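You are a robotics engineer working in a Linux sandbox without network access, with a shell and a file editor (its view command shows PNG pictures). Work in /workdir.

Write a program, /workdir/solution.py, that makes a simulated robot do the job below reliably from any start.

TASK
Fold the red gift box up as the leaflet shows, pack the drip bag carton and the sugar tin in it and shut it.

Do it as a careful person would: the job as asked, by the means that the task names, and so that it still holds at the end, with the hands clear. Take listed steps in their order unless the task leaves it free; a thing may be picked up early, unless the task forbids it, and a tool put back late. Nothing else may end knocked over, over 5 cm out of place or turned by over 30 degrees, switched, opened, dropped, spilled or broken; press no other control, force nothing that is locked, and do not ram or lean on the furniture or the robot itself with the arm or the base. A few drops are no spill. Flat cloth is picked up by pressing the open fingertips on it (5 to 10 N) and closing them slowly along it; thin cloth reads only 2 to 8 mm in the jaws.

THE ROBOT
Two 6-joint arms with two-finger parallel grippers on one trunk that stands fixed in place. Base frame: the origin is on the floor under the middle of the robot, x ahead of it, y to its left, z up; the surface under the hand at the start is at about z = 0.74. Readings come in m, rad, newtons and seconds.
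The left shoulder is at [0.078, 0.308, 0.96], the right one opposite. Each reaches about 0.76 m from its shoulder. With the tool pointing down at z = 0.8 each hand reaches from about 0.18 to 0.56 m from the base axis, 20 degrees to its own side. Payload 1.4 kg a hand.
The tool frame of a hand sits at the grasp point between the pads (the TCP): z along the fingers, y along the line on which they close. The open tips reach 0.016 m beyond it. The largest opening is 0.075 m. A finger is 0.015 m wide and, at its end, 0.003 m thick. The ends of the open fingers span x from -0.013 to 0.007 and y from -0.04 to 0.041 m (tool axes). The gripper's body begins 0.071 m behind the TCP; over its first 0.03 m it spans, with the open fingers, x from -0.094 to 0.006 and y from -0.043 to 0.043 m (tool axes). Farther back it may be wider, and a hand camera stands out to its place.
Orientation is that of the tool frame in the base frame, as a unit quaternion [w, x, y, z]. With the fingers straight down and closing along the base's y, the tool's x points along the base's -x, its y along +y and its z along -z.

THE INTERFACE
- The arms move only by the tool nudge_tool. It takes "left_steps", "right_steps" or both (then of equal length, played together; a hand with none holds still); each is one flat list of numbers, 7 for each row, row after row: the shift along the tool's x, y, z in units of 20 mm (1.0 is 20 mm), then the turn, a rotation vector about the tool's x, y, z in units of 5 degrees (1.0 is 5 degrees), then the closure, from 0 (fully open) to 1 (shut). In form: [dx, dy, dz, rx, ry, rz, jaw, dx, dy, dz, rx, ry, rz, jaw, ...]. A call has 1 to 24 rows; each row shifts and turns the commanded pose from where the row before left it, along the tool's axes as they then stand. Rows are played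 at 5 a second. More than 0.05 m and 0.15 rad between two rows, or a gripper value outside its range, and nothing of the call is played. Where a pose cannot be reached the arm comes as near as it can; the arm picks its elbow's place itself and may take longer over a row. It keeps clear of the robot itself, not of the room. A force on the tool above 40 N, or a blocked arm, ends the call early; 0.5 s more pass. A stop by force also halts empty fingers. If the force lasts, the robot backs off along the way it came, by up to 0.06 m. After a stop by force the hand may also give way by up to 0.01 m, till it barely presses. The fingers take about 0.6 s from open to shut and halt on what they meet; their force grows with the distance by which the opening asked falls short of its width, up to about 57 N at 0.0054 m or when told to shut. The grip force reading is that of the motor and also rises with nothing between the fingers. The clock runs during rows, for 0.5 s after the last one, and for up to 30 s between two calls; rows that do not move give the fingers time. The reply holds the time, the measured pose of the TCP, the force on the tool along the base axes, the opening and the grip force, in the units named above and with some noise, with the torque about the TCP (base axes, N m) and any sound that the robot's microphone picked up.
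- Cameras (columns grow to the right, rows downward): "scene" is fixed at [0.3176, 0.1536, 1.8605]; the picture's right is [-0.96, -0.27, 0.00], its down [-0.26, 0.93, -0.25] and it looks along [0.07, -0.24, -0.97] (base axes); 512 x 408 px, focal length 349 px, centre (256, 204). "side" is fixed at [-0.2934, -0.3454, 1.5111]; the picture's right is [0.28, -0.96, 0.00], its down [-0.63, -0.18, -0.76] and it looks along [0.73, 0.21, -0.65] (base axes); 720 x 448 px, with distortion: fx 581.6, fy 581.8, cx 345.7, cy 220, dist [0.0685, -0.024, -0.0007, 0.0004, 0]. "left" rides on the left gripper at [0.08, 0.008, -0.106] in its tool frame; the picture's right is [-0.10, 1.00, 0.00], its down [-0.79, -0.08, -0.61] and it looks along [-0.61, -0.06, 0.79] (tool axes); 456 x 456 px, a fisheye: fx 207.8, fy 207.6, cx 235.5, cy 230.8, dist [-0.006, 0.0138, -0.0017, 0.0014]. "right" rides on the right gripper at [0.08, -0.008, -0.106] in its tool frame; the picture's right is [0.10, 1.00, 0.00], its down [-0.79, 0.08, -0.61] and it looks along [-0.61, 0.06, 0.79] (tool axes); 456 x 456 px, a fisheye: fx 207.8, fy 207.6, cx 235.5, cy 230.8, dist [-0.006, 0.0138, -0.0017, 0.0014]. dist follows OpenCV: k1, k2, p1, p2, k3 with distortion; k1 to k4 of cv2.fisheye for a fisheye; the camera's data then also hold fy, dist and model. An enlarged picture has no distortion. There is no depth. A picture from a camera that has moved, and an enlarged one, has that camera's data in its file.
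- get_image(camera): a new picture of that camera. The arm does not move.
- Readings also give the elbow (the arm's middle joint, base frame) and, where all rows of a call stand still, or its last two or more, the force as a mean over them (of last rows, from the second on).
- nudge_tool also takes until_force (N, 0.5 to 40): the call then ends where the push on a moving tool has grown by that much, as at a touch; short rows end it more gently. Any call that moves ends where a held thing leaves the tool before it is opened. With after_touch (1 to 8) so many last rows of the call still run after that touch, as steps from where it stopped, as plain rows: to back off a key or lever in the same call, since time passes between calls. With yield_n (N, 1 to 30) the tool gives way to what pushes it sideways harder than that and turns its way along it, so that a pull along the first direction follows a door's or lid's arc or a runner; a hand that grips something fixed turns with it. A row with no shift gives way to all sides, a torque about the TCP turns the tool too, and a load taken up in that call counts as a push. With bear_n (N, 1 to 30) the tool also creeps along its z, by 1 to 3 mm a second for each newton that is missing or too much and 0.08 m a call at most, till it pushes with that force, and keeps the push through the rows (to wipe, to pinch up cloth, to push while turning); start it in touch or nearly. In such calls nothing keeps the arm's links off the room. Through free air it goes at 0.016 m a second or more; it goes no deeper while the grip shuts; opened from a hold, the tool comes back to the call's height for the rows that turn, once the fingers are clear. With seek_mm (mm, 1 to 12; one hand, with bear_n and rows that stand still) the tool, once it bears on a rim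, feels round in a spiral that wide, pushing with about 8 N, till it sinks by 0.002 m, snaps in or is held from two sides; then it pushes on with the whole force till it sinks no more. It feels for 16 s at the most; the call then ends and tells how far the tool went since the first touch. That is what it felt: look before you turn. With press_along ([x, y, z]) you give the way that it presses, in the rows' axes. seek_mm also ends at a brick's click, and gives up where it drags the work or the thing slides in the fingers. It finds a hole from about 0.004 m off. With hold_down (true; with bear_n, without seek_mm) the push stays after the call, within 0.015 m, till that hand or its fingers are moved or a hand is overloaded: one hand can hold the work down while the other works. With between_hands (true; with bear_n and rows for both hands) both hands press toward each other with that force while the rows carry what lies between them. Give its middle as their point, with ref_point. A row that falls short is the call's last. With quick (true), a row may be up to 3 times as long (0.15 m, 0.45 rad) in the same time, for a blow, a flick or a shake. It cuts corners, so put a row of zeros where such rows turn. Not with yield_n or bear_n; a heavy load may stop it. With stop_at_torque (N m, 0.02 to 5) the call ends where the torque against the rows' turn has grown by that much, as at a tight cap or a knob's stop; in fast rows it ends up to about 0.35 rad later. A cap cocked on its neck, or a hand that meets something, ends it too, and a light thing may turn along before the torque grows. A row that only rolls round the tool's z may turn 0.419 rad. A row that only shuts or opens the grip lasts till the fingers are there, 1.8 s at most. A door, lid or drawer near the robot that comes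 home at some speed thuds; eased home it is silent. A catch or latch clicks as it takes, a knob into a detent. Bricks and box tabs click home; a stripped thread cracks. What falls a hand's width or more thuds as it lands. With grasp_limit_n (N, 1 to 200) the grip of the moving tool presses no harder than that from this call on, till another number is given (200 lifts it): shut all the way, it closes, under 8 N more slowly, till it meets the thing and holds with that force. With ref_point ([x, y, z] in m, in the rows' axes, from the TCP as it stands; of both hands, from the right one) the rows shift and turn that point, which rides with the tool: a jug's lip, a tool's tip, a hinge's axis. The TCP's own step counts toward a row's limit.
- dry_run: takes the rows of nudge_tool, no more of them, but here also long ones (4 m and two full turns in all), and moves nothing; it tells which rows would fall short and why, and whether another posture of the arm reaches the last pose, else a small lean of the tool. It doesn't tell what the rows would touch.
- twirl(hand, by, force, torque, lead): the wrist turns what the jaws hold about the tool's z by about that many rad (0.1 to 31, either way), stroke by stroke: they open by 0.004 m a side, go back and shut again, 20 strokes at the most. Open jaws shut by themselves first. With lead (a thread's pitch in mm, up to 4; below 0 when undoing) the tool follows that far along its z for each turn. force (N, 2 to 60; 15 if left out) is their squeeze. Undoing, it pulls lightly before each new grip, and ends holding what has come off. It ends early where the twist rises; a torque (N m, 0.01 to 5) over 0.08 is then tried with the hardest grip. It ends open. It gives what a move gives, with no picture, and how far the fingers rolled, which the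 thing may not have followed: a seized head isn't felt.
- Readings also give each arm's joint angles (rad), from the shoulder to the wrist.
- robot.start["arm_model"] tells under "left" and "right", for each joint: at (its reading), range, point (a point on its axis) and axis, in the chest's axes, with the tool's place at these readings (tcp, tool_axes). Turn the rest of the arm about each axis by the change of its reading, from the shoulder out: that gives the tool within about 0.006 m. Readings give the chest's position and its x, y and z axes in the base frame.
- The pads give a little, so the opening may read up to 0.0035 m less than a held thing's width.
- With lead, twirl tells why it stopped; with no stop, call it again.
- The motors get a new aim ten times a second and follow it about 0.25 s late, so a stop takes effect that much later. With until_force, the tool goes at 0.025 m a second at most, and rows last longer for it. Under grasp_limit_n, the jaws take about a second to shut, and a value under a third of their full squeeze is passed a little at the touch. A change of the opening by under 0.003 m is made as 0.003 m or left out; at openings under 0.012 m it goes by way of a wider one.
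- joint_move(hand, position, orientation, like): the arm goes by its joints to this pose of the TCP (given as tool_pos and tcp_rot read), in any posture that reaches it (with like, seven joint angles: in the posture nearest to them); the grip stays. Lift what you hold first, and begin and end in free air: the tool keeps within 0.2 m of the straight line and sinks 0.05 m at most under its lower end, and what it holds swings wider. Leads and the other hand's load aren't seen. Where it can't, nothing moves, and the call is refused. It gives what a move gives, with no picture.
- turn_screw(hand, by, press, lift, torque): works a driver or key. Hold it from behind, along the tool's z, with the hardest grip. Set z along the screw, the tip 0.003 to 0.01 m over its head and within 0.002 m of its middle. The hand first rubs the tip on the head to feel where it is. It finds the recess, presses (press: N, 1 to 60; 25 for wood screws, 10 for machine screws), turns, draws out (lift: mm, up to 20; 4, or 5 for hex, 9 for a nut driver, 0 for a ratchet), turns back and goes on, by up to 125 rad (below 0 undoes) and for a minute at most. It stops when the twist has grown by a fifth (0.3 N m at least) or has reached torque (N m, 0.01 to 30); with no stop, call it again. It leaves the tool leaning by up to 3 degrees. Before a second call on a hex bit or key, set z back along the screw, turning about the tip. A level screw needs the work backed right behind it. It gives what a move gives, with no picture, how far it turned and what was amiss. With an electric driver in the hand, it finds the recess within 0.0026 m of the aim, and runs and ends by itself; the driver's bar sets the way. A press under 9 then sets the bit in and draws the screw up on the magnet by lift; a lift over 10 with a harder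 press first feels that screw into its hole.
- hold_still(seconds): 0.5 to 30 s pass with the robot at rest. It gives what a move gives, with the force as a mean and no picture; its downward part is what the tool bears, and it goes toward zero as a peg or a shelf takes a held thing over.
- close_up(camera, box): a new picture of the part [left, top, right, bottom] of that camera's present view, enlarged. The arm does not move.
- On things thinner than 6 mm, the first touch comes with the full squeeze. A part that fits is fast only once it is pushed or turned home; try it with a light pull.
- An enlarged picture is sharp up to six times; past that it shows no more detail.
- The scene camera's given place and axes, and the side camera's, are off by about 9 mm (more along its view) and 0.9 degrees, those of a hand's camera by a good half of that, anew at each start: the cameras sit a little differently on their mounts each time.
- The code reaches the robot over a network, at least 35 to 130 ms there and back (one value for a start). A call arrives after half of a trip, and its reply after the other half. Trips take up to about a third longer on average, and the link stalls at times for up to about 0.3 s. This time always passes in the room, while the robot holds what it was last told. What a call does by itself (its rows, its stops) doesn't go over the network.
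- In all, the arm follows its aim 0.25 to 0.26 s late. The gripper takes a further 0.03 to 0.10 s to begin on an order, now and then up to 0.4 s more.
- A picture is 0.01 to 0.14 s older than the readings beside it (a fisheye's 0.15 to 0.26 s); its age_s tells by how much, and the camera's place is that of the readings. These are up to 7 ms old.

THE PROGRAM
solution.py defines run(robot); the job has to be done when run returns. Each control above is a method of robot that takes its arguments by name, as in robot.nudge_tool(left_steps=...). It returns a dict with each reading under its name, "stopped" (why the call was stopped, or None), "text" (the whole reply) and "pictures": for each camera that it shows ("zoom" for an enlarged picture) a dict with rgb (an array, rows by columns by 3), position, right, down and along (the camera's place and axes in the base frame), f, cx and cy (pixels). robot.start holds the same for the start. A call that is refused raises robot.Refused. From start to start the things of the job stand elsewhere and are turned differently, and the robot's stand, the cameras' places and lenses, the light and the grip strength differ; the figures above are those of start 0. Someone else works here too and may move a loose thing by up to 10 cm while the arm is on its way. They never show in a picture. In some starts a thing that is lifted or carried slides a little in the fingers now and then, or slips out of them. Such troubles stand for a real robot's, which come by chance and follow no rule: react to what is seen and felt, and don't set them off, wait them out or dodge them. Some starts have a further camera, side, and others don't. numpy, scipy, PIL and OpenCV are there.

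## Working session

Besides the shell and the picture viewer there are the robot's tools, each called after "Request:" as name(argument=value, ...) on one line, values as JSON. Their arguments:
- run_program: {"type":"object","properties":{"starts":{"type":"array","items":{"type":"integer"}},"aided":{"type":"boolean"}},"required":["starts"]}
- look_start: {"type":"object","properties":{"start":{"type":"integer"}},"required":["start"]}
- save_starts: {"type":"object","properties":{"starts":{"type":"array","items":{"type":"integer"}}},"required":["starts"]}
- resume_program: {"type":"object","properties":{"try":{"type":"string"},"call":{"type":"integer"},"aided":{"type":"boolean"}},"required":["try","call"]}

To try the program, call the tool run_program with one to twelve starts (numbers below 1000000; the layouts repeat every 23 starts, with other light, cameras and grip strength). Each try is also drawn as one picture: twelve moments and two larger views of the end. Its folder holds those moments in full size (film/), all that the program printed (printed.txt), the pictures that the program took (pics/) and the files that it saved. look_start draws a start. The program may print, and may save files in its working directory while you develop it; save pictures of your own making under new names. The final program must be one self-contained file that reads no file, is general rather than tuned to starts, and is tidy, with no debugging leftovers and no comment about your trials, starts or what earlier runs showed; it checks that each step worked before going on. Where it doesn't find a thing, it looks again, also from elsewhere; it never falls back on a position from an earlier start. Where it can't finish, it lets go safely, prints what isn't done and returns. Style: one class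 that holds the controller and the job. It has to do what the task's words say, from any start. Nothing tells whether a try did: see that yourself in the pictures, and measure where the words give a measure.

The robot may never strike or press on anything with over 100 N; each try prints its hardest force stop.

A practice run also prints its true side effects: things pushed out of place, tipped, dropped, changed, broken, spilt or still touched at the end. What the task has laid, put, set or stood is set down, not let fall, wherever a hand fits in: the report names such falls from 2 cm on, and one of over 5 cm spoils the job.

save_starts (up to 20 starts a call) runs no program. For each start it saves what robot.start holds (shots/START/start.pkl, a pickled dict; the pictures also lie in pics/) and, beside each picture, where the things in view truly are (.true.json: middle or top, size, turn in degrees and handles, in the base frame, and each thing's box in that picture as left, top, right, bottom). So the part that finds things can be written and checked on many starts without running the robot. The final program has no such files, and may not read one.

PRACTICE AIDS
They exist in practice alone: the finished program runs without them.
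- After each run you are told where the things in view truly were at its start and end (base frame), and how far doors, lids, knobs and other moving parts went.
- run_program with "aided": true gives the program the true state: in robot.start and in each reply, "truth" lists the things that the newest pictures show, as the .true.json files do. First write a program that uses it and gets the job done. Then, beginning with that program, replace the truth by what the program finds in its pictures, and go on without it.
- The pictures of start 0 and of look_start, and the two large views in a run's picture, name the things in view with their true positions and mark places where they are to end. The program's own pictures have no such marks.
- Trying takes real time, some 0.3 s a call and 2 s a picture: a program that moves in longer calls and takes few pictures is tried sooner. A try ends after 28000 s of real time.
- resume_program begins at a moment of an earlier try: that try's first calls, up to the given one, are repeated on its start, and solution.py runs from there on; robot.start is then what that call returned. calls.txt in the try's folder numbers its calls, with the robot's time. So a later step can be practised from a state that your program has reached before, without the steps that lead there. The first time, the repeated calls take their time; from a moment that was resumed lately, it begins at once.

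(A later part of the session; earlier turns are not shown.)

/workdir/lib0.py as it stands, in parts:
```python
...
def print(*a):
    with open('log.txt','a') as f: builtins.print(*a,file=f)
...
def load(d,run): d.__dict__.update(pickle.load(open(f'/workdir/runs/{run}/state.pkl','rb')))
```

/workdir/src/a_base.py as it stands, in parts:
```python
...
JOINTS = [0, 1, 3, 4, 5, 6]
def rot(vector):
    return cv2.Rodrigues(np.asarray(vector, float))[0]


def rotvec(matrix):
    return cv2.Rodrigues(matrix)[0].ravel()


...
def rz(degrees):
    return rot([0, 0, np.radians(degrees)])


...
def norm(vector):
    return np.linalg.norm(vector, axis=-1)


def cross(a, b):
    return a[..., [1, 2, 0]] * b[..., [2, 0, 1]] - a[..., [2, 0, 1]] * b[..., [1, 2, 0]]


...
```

View /workdir/start0/pics/000_scene.png

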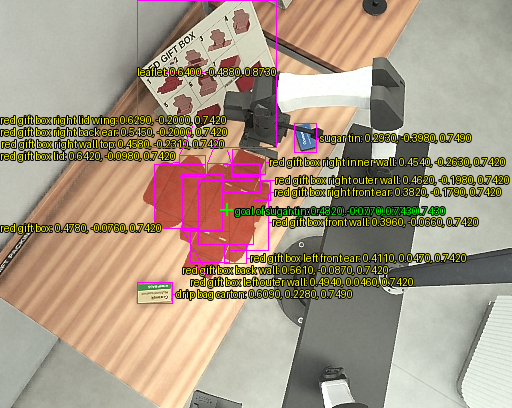

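View /workdir/start0/pics/000_side.png

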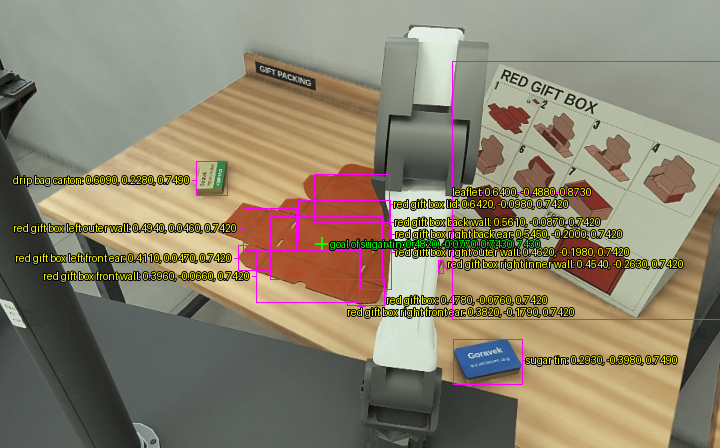

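```bash
cd /workdir && cat body.py geo.py mont.py; cat > t.py <<'E'
import pickle,numpy as np,cv2
st,log,zooms=pickle.load(open('runs/017_start1/cal.pkl','rb'))
for t in st['truth']: print(t)
print({k:(v if k!='rgb' else v.shape) for k,v in zooms[1].items()})
r=[l for l in log if 'pic' in l][0]
print({k:(v if k!='rgb' else v.shape) for k,v in r['pic'].items()})
print({k:(v if k!='rgb' else v.shape) for k,v in r['tipzoom'].items()})
print(r.keys())
ims=[cv2.resize(z['rgb'],(512,512)) for z in zooms]
cv2.imwrite('m0.png',np.vstack([np.hstack(ims[:3]),np.hstack(ims[3:6])])[...,::-1])
E
python t.py
```

```text
import numpy as np
from scipy.spatial import ConvexHull, cKDTree
def boxv(lo,hi): return np.array([[x,y,z] for x in(lo[0],hi[0]) for y in(lo[1],hi[1]) for z in(lo[2],hi[2])],float)
def cyl(a,b,r,n=10):
    a=np.array(a,float);b=np.array(b,float);d=(b-a)/np.linalg.norm(b-a);u=np.cross(d,[.3,.5,.81]);u/=np.linalg.norm(u);v=np.cross(d,u)
    t=np.arange(n)*2*np.pi/n;c=r*(np.outer(np.cos(t),u)+np.outer(np.sin(t),v));return np.r_[a+c,b+c]
# finger sections: z, xmin, xmax, thickness (mm)
FS=[(16,-6,6,2.5),(-12,-28,6,7),(-45,-56,6,19),(-58,-90,6,23),(-66,-92,6,23)]
def hand_parts(opening,side=1):
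    P={}
    for s in(-1,1):
        for i in range(len(FS)-1):
            P[f'f{i}{s:+d}']=np.array([[x,s*(opening/2+y),z] for z,a,b,t in FS[i:i+2] for x in(a,b) for y in(0,t)],float)
    w=opening/2+22
    P['slide']=boxv((-92,-w,-72),(6,w,-66))
    P['plate']=boxv((-94,-43,-90),(6,43,-71))
    P['motor']=cyl((-44,0,-90),(-44,0,-200),30)
    P['bx']=boxv((-92,-15,-113),(-72,15,-90))
    P['stalk']=boxv((-15,-6+8*side,-129),(80,6+8*side,-118))
    P['cam']=boxv((74,-12+8*side,-131),(103,12+8*side,-101))
    return P
def arm_parts(P,A):
    P=P*1000
    return {'upper':cyl(P[1],P[2],38),'fore':cyl(P[2]+0.25*(P[3]-P[2])+60*np.cross(P[3]-P[2],A[2])/252*.75,P[3],34),
            'j4':cyl(P[3]-36*A[3],P[3]+36*A[3],33),'j5':cyl(P[4]-5*np.sign(A[4]@(P[4]-P[5]))*A[4],P[4]+58*np.sign(A[4]@(P[4]-P[5]))*A[4],33)}
def surf(V,step=5):
    H=ConvexHull(V); out=[V]
    for t in H.simplices:
        a,b,c=V[t]; n=int(max(np.linalg.norm(a-b),np.linalg.norm(a-c),np.linalg.norm(b-c))/step)+1
        i,j=np.mgrid[:n+1,:n+1]; m=i+j<=n
        out.append(a+np.outer(i[m]/n,b-a)+np.outer(j[m]/n,c-a))
    X=np.vstack(out); _,k=np.unique(np.round(X/(step*.7)).astype(int),axis=0,return_index=True); return X[np.sort(k)]
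_c={}
def hand_pts(opening,side):
    k=(round(opening),side)
    if k not in _c:
        P=hand_parts(k[0],side); S=[(n,surf(v,2.5 if n[0]=='f' else 5)) for n,v in P.items()]
        _c[k]=(np.vstack([s for n,s in S]),np.concatenate([[n]*len(s) for n,s in S]))
    return _c[k]
def all_pts(arm,q,opening,side):
    p,R,P,A=arm.fk(q); X,N=hand_pts(opening,side); X=[X@R.T+p*1000]; N=[N]
    for n,v in arm_parts(P,A).items():
        a,b=v[:10],v[10:]; s=np.vstack([a+(b-a)*t for t in np.linspace(0,1,12)]+[a.mean(0)[None],b.mean(0)[None]]); X.append(s); N.append([n]*len(s))
    return np.vstack(X),np.concatenate(N)
def plate_dist(X,N):
    m=N!='upper'; d=np.linalg.norm(np.maximum(np.maximum([-60,-400,850]-X[m],X[m]-[170,400,893]),0),axis=1); i=d.argmin(); return d[i],N[m][i]
def pair_dist(a,b):
    d,j=cKDTree(a[0]).query(b[0][::3],distance_upper_bound=80); i=d.argmin()
    return (d[i],a[1][j[i]],b[1][::3][i]) if np.isfinite(d[i]) else (80,'','')
import json,glob,numpy as np
from collections import defaultdict
acc=defaultdict(lambda: defaultdict(list))
for s in range(23):
    th={}
    for f in glob.glob(f'shots/{s}/pics/*.true.json'):
        for t in json.load(open(f))['things']: th[t['name']]=t
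    b=th['red gift box']; c=np.array(b['centre']); a=np.radians(b['yaw'])
    R=np.array([[np.cos(a),-np.sin(a),0],[np.sin(a),np.cos(a),0],[0,0,1]])
    for n,t in th.items():
        if 'moves' in t:
            acc[n]['c'].append(R.T@(np.array(t['centre'])-c))
            acc[n]['p'].append(R.T@(np.array(t['pivot'])-c))
            acc[n]['a'].append(R.T@np.array(t['axis'])/1000)
            if 'handles' in t: acc[n]['h'].append(R.T@(np.array(t['handles'][0])-c))
            acc[n]['so']=[np.array(t['shut_open'])/1000]
for n,d in acc.items():
    print(n,len(d['c']),{k:np.round(np.mean(v,0)*1000,1).tolist() for k,v in d.items()})
import sys,glob
from PIL import Image
# mont.py run cols width [pattern] [from] [to]
run=sys.argv[1]; cols=int(sys.argv[2]); w=int(sys.argv[3]); pat=sys.argv[4] if len(sys.argv)>4 else 'pics/*zoom.png'
d=sorted(glob.glob('runs/*'))[-1] if run=='-' else glob.glob(f'runs/{run}*')[0]
fs=sorted(glob.glob(f'{d}/{pat}'))
if len(sys.argv)>5: fs=eval('fs['+sys.argv[5]+']') if ':' in sys.argv[5] else [fs[int(i)] for i in sys.argv[5].split(',')]
ims=[Image.open(f).convert('RGB') for f in fs]; ims=[i.resize((w,int(i.height*w/i.width)),Image.LANCZOS) for i in ims]
h=max(i.height for i in ims)
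W=Image.new('RGB',(w*cols,h*((len(ims)+cols-1)//cols)))
from PIL import ImageDraw
for i,im in enumerate(ims):
    ImageDraw.Draw(im).text((3,3),fs[i].split('/')[-1],fill=(0,255,0)); W.paste(im,((i%cols)*w,(i//cols)*h))
W.save('m0.png'); print(d,len(fs))
{'name': 'red gift box', 'centre': [0.446, -0.007, 0.747], 'size': [0.186, 0.108, 0.003], 'yaw': -59.0, 'tilt': 0, 'foot_top_z': [0.745, 0.748]}
{'name': 'drip bag carton', 'centre': [0.507, 0.315, 0.754], 'size': [0.1, 0.055, 0.018], 'yaw': -146.0, 'tilt': 0, 'foot_top_z': [0.745, 0.763]}
{'name': 'red gift box inside', 'top': [0.45, -0.005, 0.748], 'size': [0.142, 0.081], 'yaw': -59.0}
{'name': 'sugar tin', 'centre': [0.461, -0.354, 0.754], 'size': [0.091, 0.055, 0.018], 'yaw': -160.0, 'tilt': 0, 'foot_top_z': [0.745, 0.763]}
{'name': 'red gift box left inner wall', 'centre': [0.348, 0.154, 0.747], 'handles': [[0.337, 0.172, 0.747]], 'moves': 'turns', 'axis': [0.85, 0.52, 0.0], 'pivot': [0.364, 0.129, 0.747], 'now': 0.0, 'shut_open': [90.0, 0.0]}
{'name': 'red gift box left wall top', 'centre': [0.365, 0.127, 0.747], 'moves': 'turns', 'axis': [0.85, 0.52, 0.0], 'pivot': [0.367, 0.124, 0.747], 'now': 0.0, 'shut_open': [90.0, 0.0]}
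{'position': array([0.2555, 0.0418, 1.8627]), 'right': array([-0.5835, -0.8121,  0.    ]), 'down': array([-0.7947,  0.571 , -0.2062]), 'along': array([ 0.1675, -0.1203, -0.9785]), 'f': 926.8, 'cx': 360.4, 'cy': 182.7, 'age_s': 0.094, 'rgb': (408, 512, 3)}
{'position': array([0.3697, 0.1475, 0.9263]), 'right': array([-0.8281,  0.4931, -0.2665]), 'down': array([0.3371, 0.8181, 0.466 ]), 'along': array([ 0.4477,  0.296 , -0.8437]), 'f': 207.8, 'cx': 235.5, 'cy': 230.8, 'fy': 207.6, 'dist': array([-0.006 ,  0.0138, -0.0017,  0.0014]), 'model': 'fisheye', 'age_s': 0.206, 'rgb': (456, 456, 3)}
{'position': array([0.3697, 0.1475, 0.9263]), 'right': array([-0.8281,  0.4931, -0.2665]), 'down': array([0.3371, 0.8181, 0.466 ]), 'along': array([ 0.4477,  0.296 , -0.8437]), 'f': 531.2, 'cx': 229.5, 'cy': 230.3, 'age_s': 0.182, 'rgb': (456, 456, 3)}
dict_keys(['stopped', 'text', 't', 'left_tool_pos', 'left_tcp_rot', 'left_wrist_force', 'left_mean force', 'left_torque', 'left_opening', 'left_grip_force', 'left_joint angles', 'left_elbow', 'right_tool_pos', 'right_tcp_rot', 'right_wrist_force', 'right_mean force', 'right_torque', 'right_opening', 'right_grip_force', 'right_joint angles', 'right_elbow', "left joints allow a turn about the tool's z of", 'chest position', 'chest axes', 'truth', 'pictures', 'from', 'cmd', 'hand', 'pic', 'tipzoom'])
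```

View /workdir/m0.png

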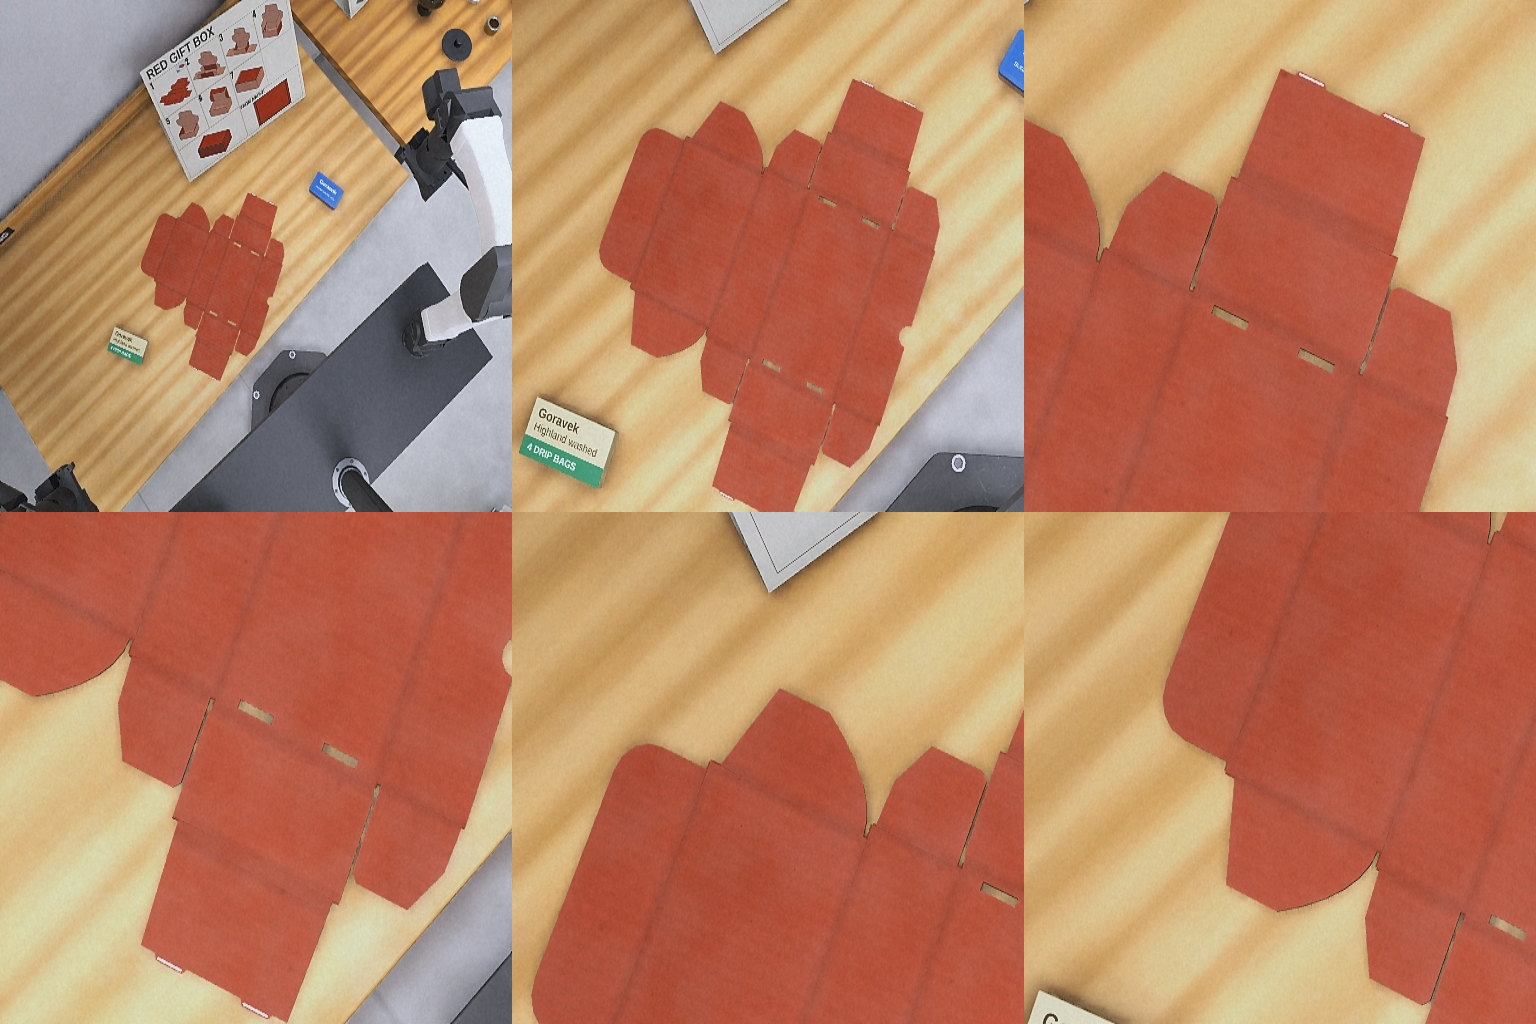

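```bash
cd /workdir && cat > t.py <<'E'
import pickle,numpy as np,cv2,json,glob
exec(open('src/a_base.py').read())
S=set()
for f in glob.glob('shots/*/pics/*.true.json'):
    for t in json.load(open(f))['things']:
        if 'size' in t: S.add((t['name'],tuple(t['size'])))
print(S)
st,log,zooms=pickle.load(open('runs/017_start1/cal.pkl','rb'))
b=st['truth'][0]; c=np.array(b['centre'])*1000; c[2]=748
k=4
xs=np.arange(-240*k,240*k)/k; ys=np.arange(290*k,-135*k,-1)/k
X,Y=np.meshgrid(xs,ys)
def rect(cam,c,yaw):
    P=np.stack([X,Y,0*X],-1).astype(np.float32)@rz(yaw).T.astype(np.float32)+(c-cam['position']*1000).astype(np.float32)
    z=P@cam['along']; u=cam['cx']+cam['f']*(P@cam['right'])/z-.5; v=cam['cy']+cam['f']*(P@cam['down'])/z-.5
    im=cv2.remap(cam['rgb'],u.astype(np.float32),v.astype(np.float32),cv2.INTER_CUBIC); m=(u>2)&(v>2)&(u<509)&(v<405)
    return im,m
def full(c,yaw):
    acc=np.zeros(X.shape+(3,),np.float32); w=np.zeros(X.shape,np.float32)
    for i,z in enumerate(zooms[1:]):
        im,m=rect(z,c,yaw); ww=m*(1 if i else .01); acc+=im*ww[...,None]; w+=ww
    return (acc/np.maximum(w,1e-6)[...,None]).astype(np.uint8)
yaw=b['yaw']
for it in range(2):
    im=full(c,yaw); f=im.astype(float); red=(f[...,1]<.6*f[...,0])&(f[...,0]>60)
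    n,lab,s,ce=cv2.connectedComponentsWithStats((~red).astype(np.uint8))
    sl=[(xs[0]+ce[i][0]/k,ys[0]-ce[i][1]/k) for i in range(n) if 800<s[i,4]<3000]
    sl=np.array([p for p in sl if abs(abs(p[0])-87)<25 and abs(p[1])<50]); print(sl)
    m=sl.mean(0); d=sl[sl[:,0]>0].mean(0)-sl[sl[:,0]<0].mean(0)
    c=c+rz(yaw)@[*m,0]; yaw+=np.degrees(np.arctan2(d[1],d[0]))
im=full(c,yaw); print(c,yaw)
cv2.imwrite('rect.png',im[...,::-1])
def grid(x0,x1,y0,y1,name,s=2):
    a=im[int((290-y1)*k):int((290-y0)*k),int((x0+240)*k):int((x1+240)*k)]; a=cv2.resize(a,None,fx=s,fy=s,interpolation=cv2.INTER_CUBIC).copy(); o=a.copy()
    for x in range(x0,x1,10): cv2.line(o,((x-x0)*k*s,0),((x-x0)*k*s,9999),(0,0,255),1); cv2.putText(a,str(x),((x-x0)*k*s+2,12),0,.4,(0,0,0))
    for y in range(y0,y1,10): cv2.line(o,(0,(y1-y)*k*s),(9999,(y1-y)*k*s),(0,0,255),1); cv2.putText(a,str(y),(2,(y1-y)*k*s-2),0,.4,(0,0,0))
    cv2.imwrite(name,cv2.addWeighted(a,.75,o,.25,0)[...,::-1])
grid(70,230,-120,60,'m0.png'); grid(60,150,50,280,'m1.png',s=2)
E
python t.py
```

```text
{('sugar tin', (0.091, 0.055, 0.018)), ('leaflet', (0.42, 0.193, 0.265)), ('drip bag carton', (0.1, 0.055, 0.018)), ('red gift box', (0.186, 0.108, 0.003)), ('red gift box inside', (0.142, 0.081))}
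[[ 79.02996845  16.2307571 ]
 [-94.50925429  13.04694206]
 [ 80.25334347 -40.17948328]
 [-93.40070537 -43.61584373]]
[[-86.8161489   28.34266202]
 [ 86.73960333  28.22216891]
 [-86.81632377 -28.35029778]
 [ 86.8870869  -28.20884333]]
[430.6318017   -7.88322649 748.        ] -57.9041754117476
```

View /workdir/m0.png

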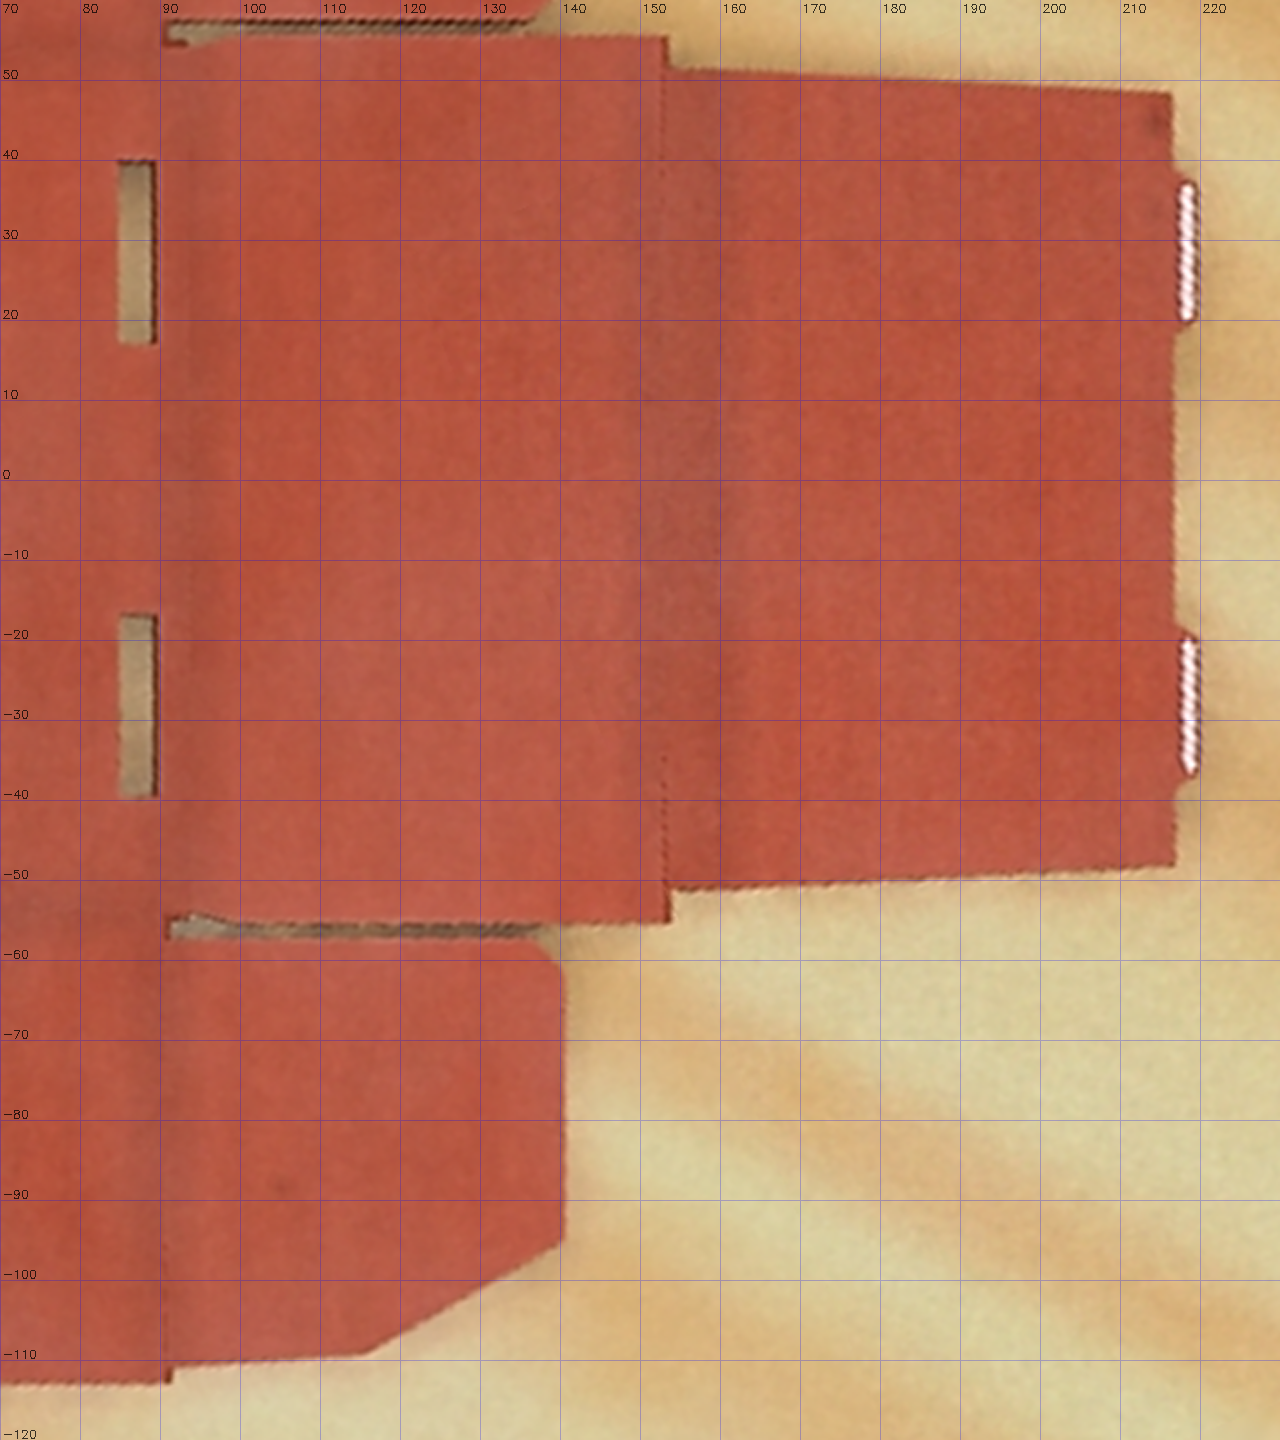

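View /workdir/m1.png

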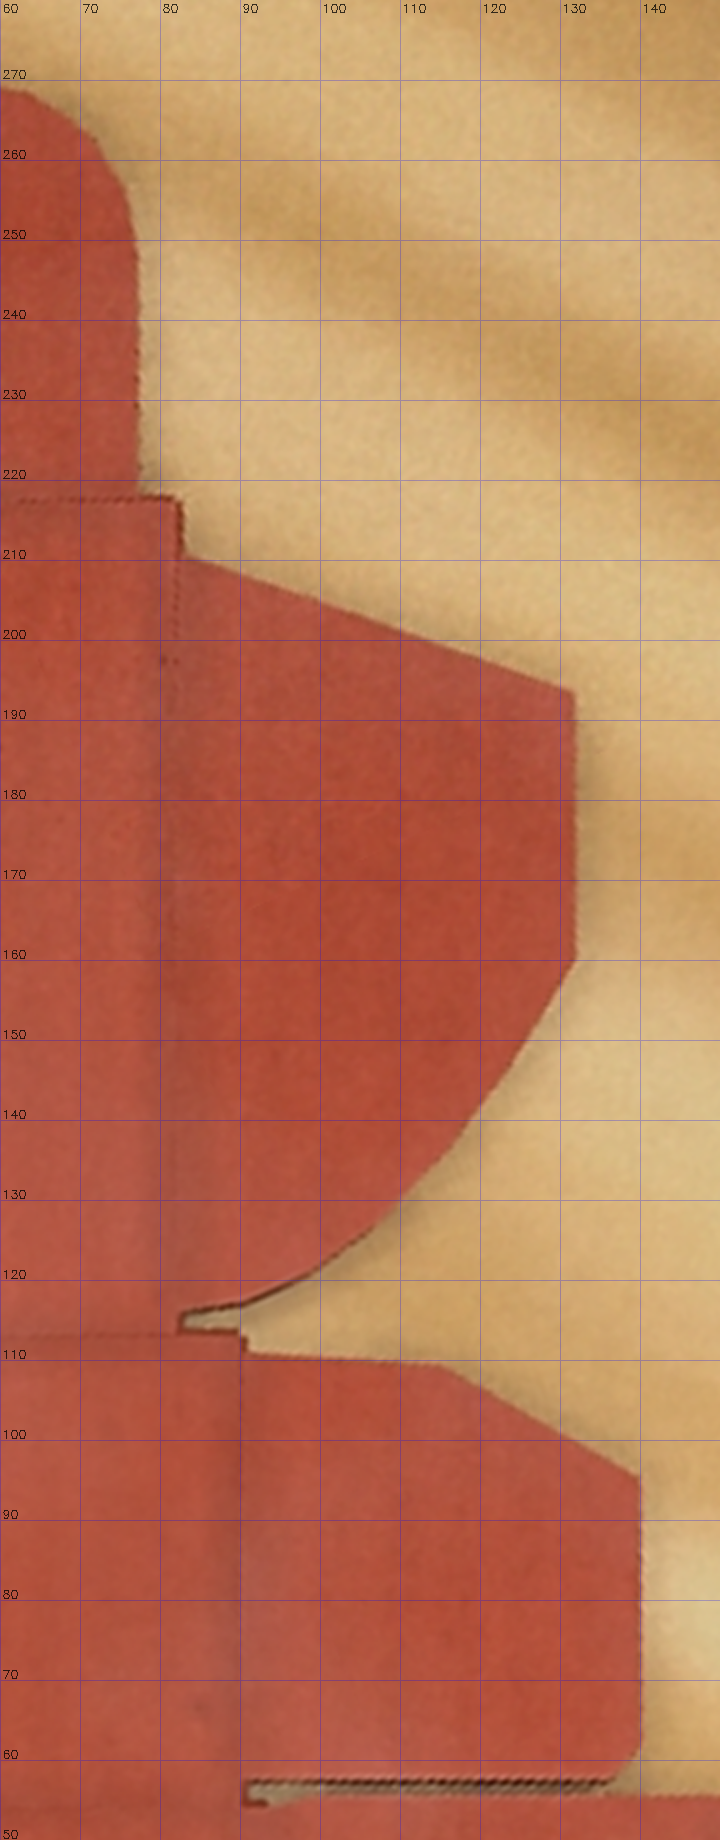

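```bash
cd /workdir
cat > t.py <<'E'
import pickle,numpy as np,cv2
rows=[]
for n in(1,21,11):
    st,log,zooms=pickle.load(open(f'runs/017_start{n}/cal.pkl','rb'))
    L=[l for l in log if 'pic' in l]
    rows.append(np.hstack([L[0]['pic']['rgb'],L[1]['pic']['rgb'],L[1]['tipzoom']['rgb'],L[32]['pic']['rgb']]))
cv2.imwrite('m0.png',np.vstack(rows)[...,::-1])
E
python t.py
```

```text
(no output)
```

View /workdir/m0.png

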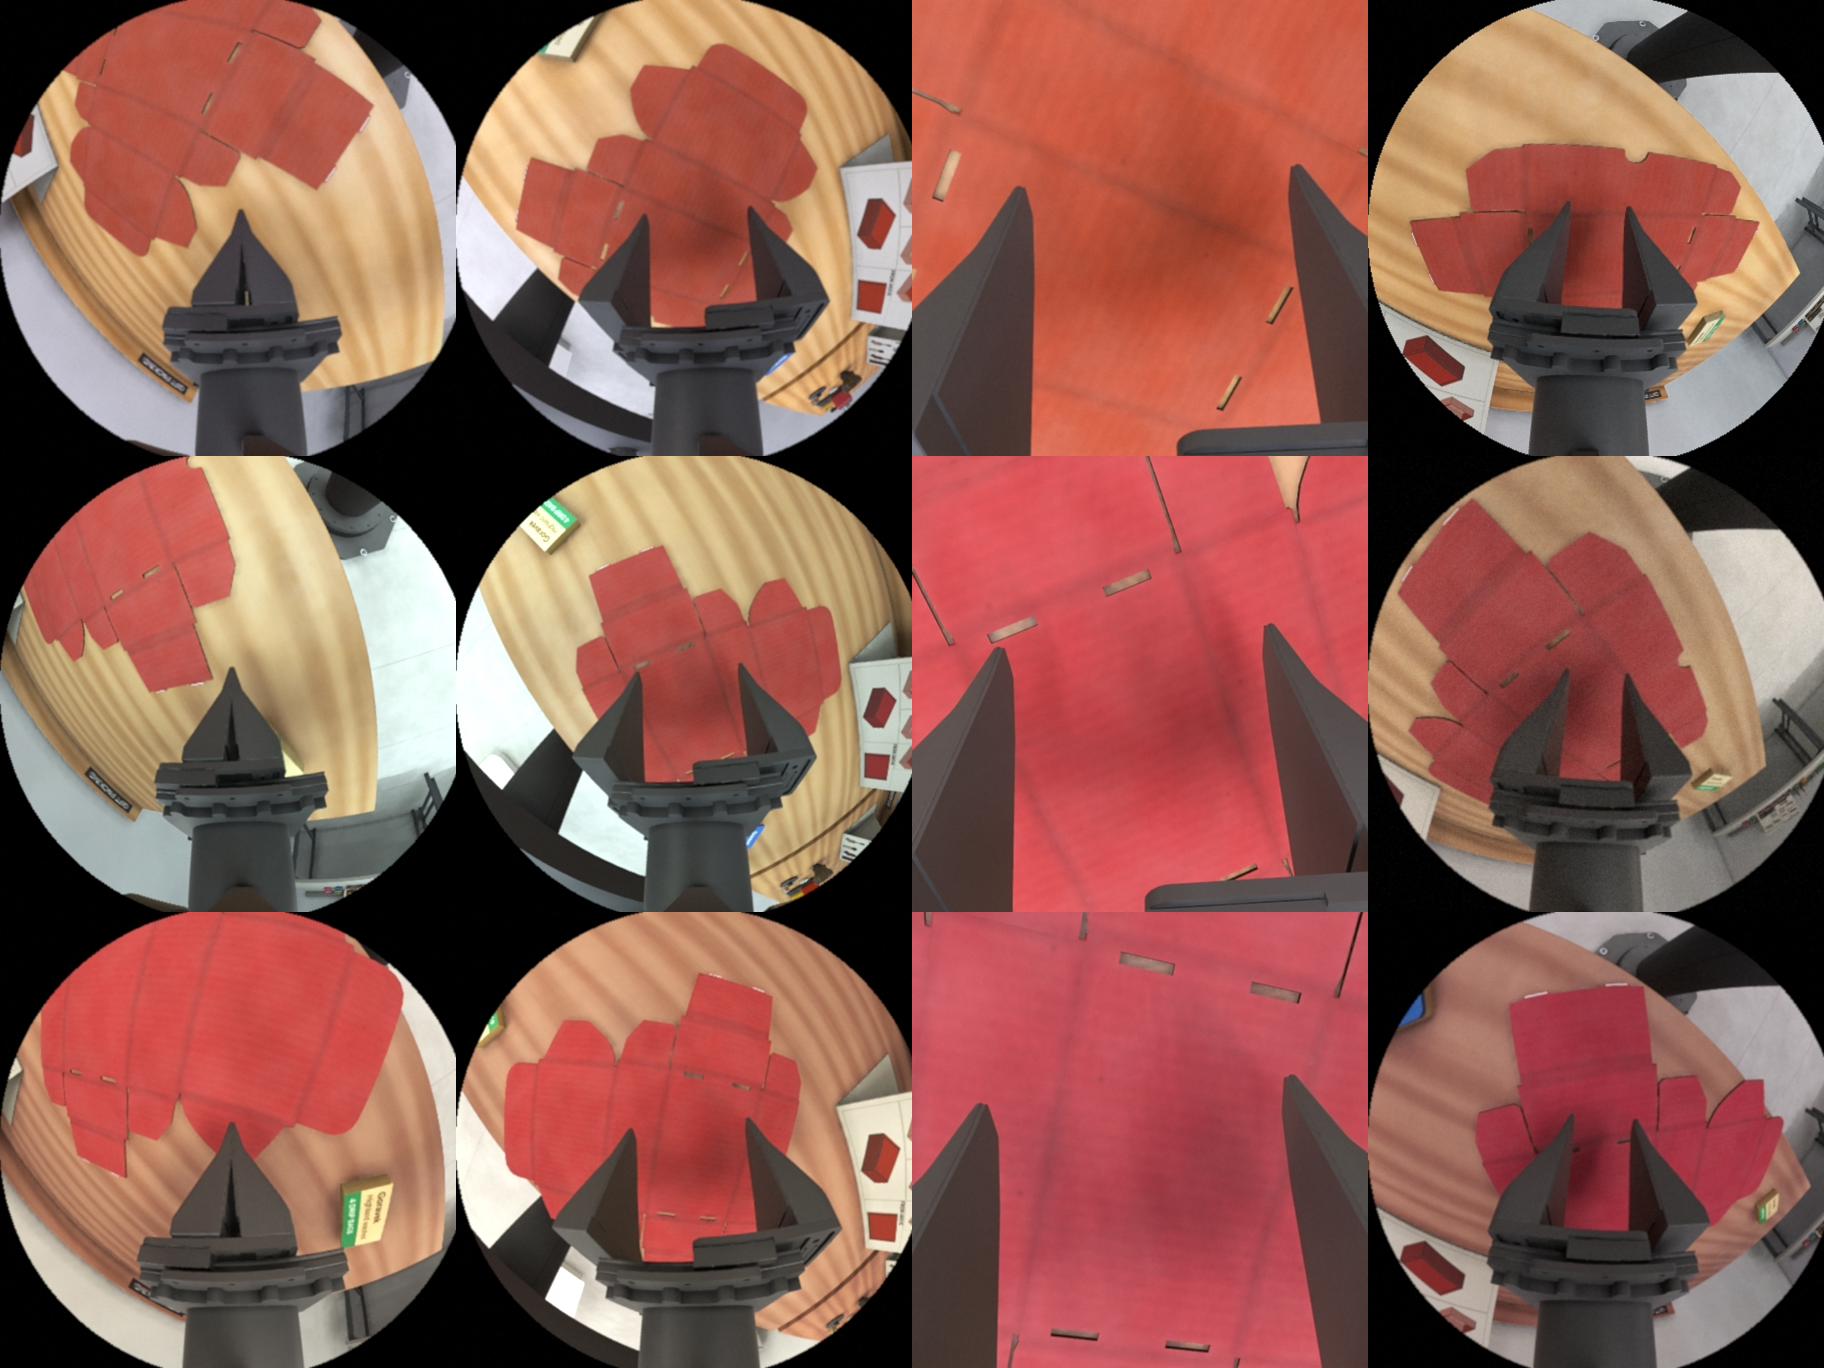

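```bash
cd /workdir && cat > vis0.py <<'E'
exec(open('/workdir/src/a_base.py').read()); exec(open('/workdir/src/b_arm0.py').read())
np.set_printoptions(suppress=True,linewidth=200,precision=2)
def mirrored(half): return half+[(-x,y) for x,y in half[::-1]]
def lay_out():
    ear=[(90,57.2),(136,57.2),(140,61.2),(140,95),(115,109),(90,111)]
    wing=[(82.3,116),(90,117),(99,121),(107,127),(115,135),(124,147),(131.8,160),(131.8,193.5),(82.3,211)]
    P={'base':(None,(0,0),mirrored([(93.2,-54),(93.2,54)])),
       'front':('base',(0,-54),mirrored([(90.4,-54),(90.4,-112.6),(11,-112.6),(9.5,-107),(5.5,-103),(1,-101.6)])),
       'back':('base',(0,54),mirrored([(90.4,54),(90.4,113)])),
       'lid':('back',(0,113),mirrored([(82.4,113),(82.4,217.7)])),
       'tuck':('lid',(0,217.7),mirrored([(77.3,217.7),(77.3,248),(75.7,256.3),(71,263.3),(64,268),(56,269.6)]))}
    for s,n in((-1,'L'),(1,'R')):
        for k,par,x,poly in(('fear','front',90,[(x,-y) for x,y in ear]),('bear','back',90,ear),('wing','lid',82.3,wing),
            ('outer','base',93.2,[(93.2,-55),(152.6,-55.2),(152.6,55.2),(93.2,55)]),('top','outer'+n,152.3,[(152.3,-51.2),(159,-51),(159,51),(152.3,51.2)]),
            ('inner','top'+n,159,[(159,-51),(216.2,-48.2),(216.2,48.2),(159,51)])):
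            P[k+n]=(par,(s*x,0),[(s*a,b) for a,b in poly])
    return P
PAN=lay_out()
mask=np.zeros((1800,1800),np.uint8)
for k,(par,h,poly) in PAN.items(): cv2.fillPoly(mask,[np.round((np.array(poly)+[225,150])*4).astype(np.int32)],1)
def inside(X): return mask[np.clip(np.round((X[:,1]+150)*4).astype(int),0,1799),np.clip(np.round((X[:,0]+225)*4).astype(int),0,1799)]>0
S=[];N=[]
for k,(par,h,poly) in PAN.items():
    poly=np.array(poly,float); sg=np.sign(cv2.contourArea(poly.astype(np.float32),True))
    for a,b in zip(poly,np.roll(poly,-1,0)):
        l=norm(b-a); n=max(1,int(l/4)); d=(b-a)/l
        if l<4: continue
        for i in range(n): S.append(a+(b-a)*(i+.5)/n); N.append(sg*np.array([d[1],-d[0]]))
S=np.array(S);N=np.array(N); ok=~inside(S+N*1.5)&~inside(S+N*4)&~inside(S+N*7)&~((abs(S[:,0])>215)&(abs(abs(S[:,1])-28)<13)); S=np.c_[S[ok],np.zeros(ok.sum())]; N=np.c_[N[ok],np.zeros(ok.sum())]
class View:
    def __init__(s,pic):
        s.pic=pic; s.rgb=pic['rgb']; s.p=np.array(pic['position'])*1000; s.R=Rotation.from_matrix(np.array([pic['right'],pic['down'],pic['along']]).T).as_matrix()
        s.f=np.array([pic['f'],pic.get('fy',pic['f'])]); s.c=np.array([pic['cx'],pic['cy']])-.5; s.k=pic.get('dist'); s.fish=pic.get('model')=='fisheye'
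        s.im=cv2.GaussianBlur(s.rgb.astype(np.float32),(0,0),.7)
    def lens(s,X):
        if s.fish:
            r=norm(X[...,:2])+1e-9; t=np.arctan2(r,X[...,2]); t2=t*t; k=s.k
            return X[...,:2]*(t*(1+t2*(k[0]+t2*(k[1]+t2*(k[2]+t2*k[3]))))/r)[...,None]*s.f+s.c
        return X[...,:2]/X[...,2:]*s.f+s.c
def measure(v,R,t,w,thr):
    # R,t: box->camera
    X=S@R.T+t; u=v.lens(X); T=v.lens(X+np.cross(N,[0,0,1.])@R.T*.5)-u; T/=norm(T)[:,None]; n=np.c_[T[:,1],-T[:,0]]
    n*=np.sign(((v.lens(X+N@R.T*.5)-u)*n).sum(1))[:,None]
    up=np.sign(((v.lens(X+R[:,2]*.5)-u)*n).sum(1)); P=S+np.outer(up,[0,0,1.5]); u=v.lens(P@R.T+t)
    d=np.arange(-w-4,w+4.01,.5); U=(u[:,None]+n[:,None]*d[:,None]).astype(np.float32)
    c=cv2.remap(v.im,U[...,0],U[...,1],cv2.INTER_LINEAR)
    red=(c[...,0]-c[...,1])/(c[...,0]+10); isr=np.clip((red-thr)/.08,-1,1); tab=(red<thr)&((c[...,0]-c[...,2]>.2*c[...,0]+8)|(c[...,0]>140))
    ker=np.ones((1,8),np.float32)/8
    a=cv2.filter2D(isr,-1,ker,anchor=(7,0)); b=cv2.filter2D(tab.astype(np.float32)*2-1,-1,ker,anchor=(0,0))
    sc=(a+b)/2-.2*abs(d)/(w+1); sc[:,:8]=sc[:,-8:]=-9; j=sc.argmax(1); i=np.arange(len(j))
    good=(a[i,j]>.5)&(b[i,j]>.5)
    win=c[i[:,None],j[:,None]+np.arange(-7,8)]; A=win[:,:2].mean(1); B=win[:,-2:].mean(1); D=(A-B)
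    m=np.clip(((win-B[:,None])*D[:,None]).sum(-1)/((D*D).sum(-1)[:,None]+1e-6),0,1); off=d[j]+(m.sum(1)-7.5)*.5
    return P[good],(u+n*off[:,None])[good],n[good]
def fit(v,R,t,thr=.48,ws=(25,16,10,6,3,3)):
    for w in ws:
        P,u,n=measure(v,R,t,w,thr)
        if len(P)<30: return None
        f=lambda x: np.r_[((v.lens((P@R.T+t)@rot(x[:3]/200).T+x[3:6])-u)*n).sum(1)+x[6],x[:6]*w*.01,x[6]*w/3]
        r=least_squares(f,np.zeros(7),loss='cauchy',f_scale=w/6); x=r.x; R,t=rot(x[:3]/200)@R,rot(x[:3]/200)@t+x[3:6]
    return R,t,(P,u,n),np.median(abs(r.fun)),x[6]
E
cat > t.py <<'E'
exec(open('vis0.py').read())
import pickle
out={}
for sn in(1,21,11):
    st,log,zooms=pickle.load(open(f'runs/017_start{sn}/cal.pkl','rb'))
    res=[]
    for l in log:
        if 'pic' not in l: continue
        b=[t for t in l['truth'] if t['name']=='red gift box'] or [b]; b=b[0]; c=np.array(b['centre'])*1000; c[2]=b['foot_top_z'][0]*1000+1.5; B=rz(b['yaw'])
        v=View(l['pic']); r=fit(v,v.R.T@B,v.R.T@(c-v.p))
        if r is None: print('none'); continue
        R,t,m,e,bias=r; Rc=B@R.T; pc=c-Rc@t; h=l['hand']
        q=np.array(l[h+'_joint angles'])[JOINTS]
        res.append(dict(h=h,q=q,cmd=l['cmd'],frm=l['from'],m=m,e=e,bias=bias,Rc=Rc,pc=pc,pic={**l['pic'],'rgb':np.zeros((2,2,3),np.uint8)},p=np.array(l[h+'_tool_pos'])*1000,quat=l[h+'_tcp_rot'],c=c,B=B))
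        if len(res)%6==0: print(sn,h,len(m[0]),'%.2f %.2f'%(e,bias),c,pc-v.p,np.degrees(rotvec(Rc@v.R.T)))
    out[sn]=(st['arm_model'],st['chest position'],res)
pickle.dump(out,open('calfit.pkl','wb'))
E
python t.py
```

```text
none
none
none
none
none
none
none
none
none
none
none
none
none
none
none
none
none
none
none
none
none
none
none
none
none
none
none
none
none
none
none
none
none
none
none
none
none
none
none
1 right 36 0.13 0.12 [446.   -7.  746.5] [3.28 0.02 2.08] [-1.55  1.83  0.78]
none
none
1 right 47 0.09 0.14 [446.   -7.  746.5] [ 7.56 -4.99  1.04] [-0.6   1.89  0.33]
none
none
none
none
none
none
none
none
none
none
none
none
none
none
none
none
none
none
none
none
none
none
none
none
none
none
none
none
none
none
none
none
none
none
none
none
none
none
none
none
none
none
21 right 36 0.07 -0.26 [458.  -28.  742.5] [-5.18  1.7  -6.  ] [-0.51 -0.89  1.81]
none
none
none
none
none
none
21 right 38 0.06 -0.06 [458.  -28.  742.5] [-1.13  3.41 -4.  ] [-0.93 -0.6   1.46]
none
none
11 left 226 0.19 -0.04 [494.   10.  732.5] [ 15.3    9.04 -12.86] [5.53 2.01 0.92]
11 left 209 0.11 0.08 [494.   10.  732.5] [14.01 -2.7  -6.31] [5.53 1.12 0.9 ]
11 left 269 0.13 0.00 [494.   10.  732.5] [ 6.57 -0.75 -2.19] [5.05 2.97 0.11]
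11 left 151 0.12 -0.09 [494.   10.  732.5] [10.13  2.88 -2.72] [5.94 1.27 0.52]
11 left 214 0.19 -0.27 [494.   10.  732.5] [ 15.44  -1.58 -13.84] [4.41 3.46 0.87]
11 right 256 0.16 0.18 [494.   10.  732.5] [ 7.37  1.87 -6.38] [-2.64  0.15  1.43]
11 right 264 0.31 -0.36 [494.   10.  732.5] [10.82 -2.87 -4.34] [-3.51 -0.22  0.6 ]
11 right 279 0.18 -0.01 [494.   10.  732.5] [ 3.6   2.03 -5.05] [-3.07  0.16  1.28]
11 right 191 0.17 0.15 [494.   10.  732.5] [ 7.55  4.22 -3.98] [-1.99  1.16  1.4 ]
11 right 235 0.20 -0.02 [494.   10.  732.5] [  9.58  -6.34 -12.62] [-3.11 -0.28  1.25]
```

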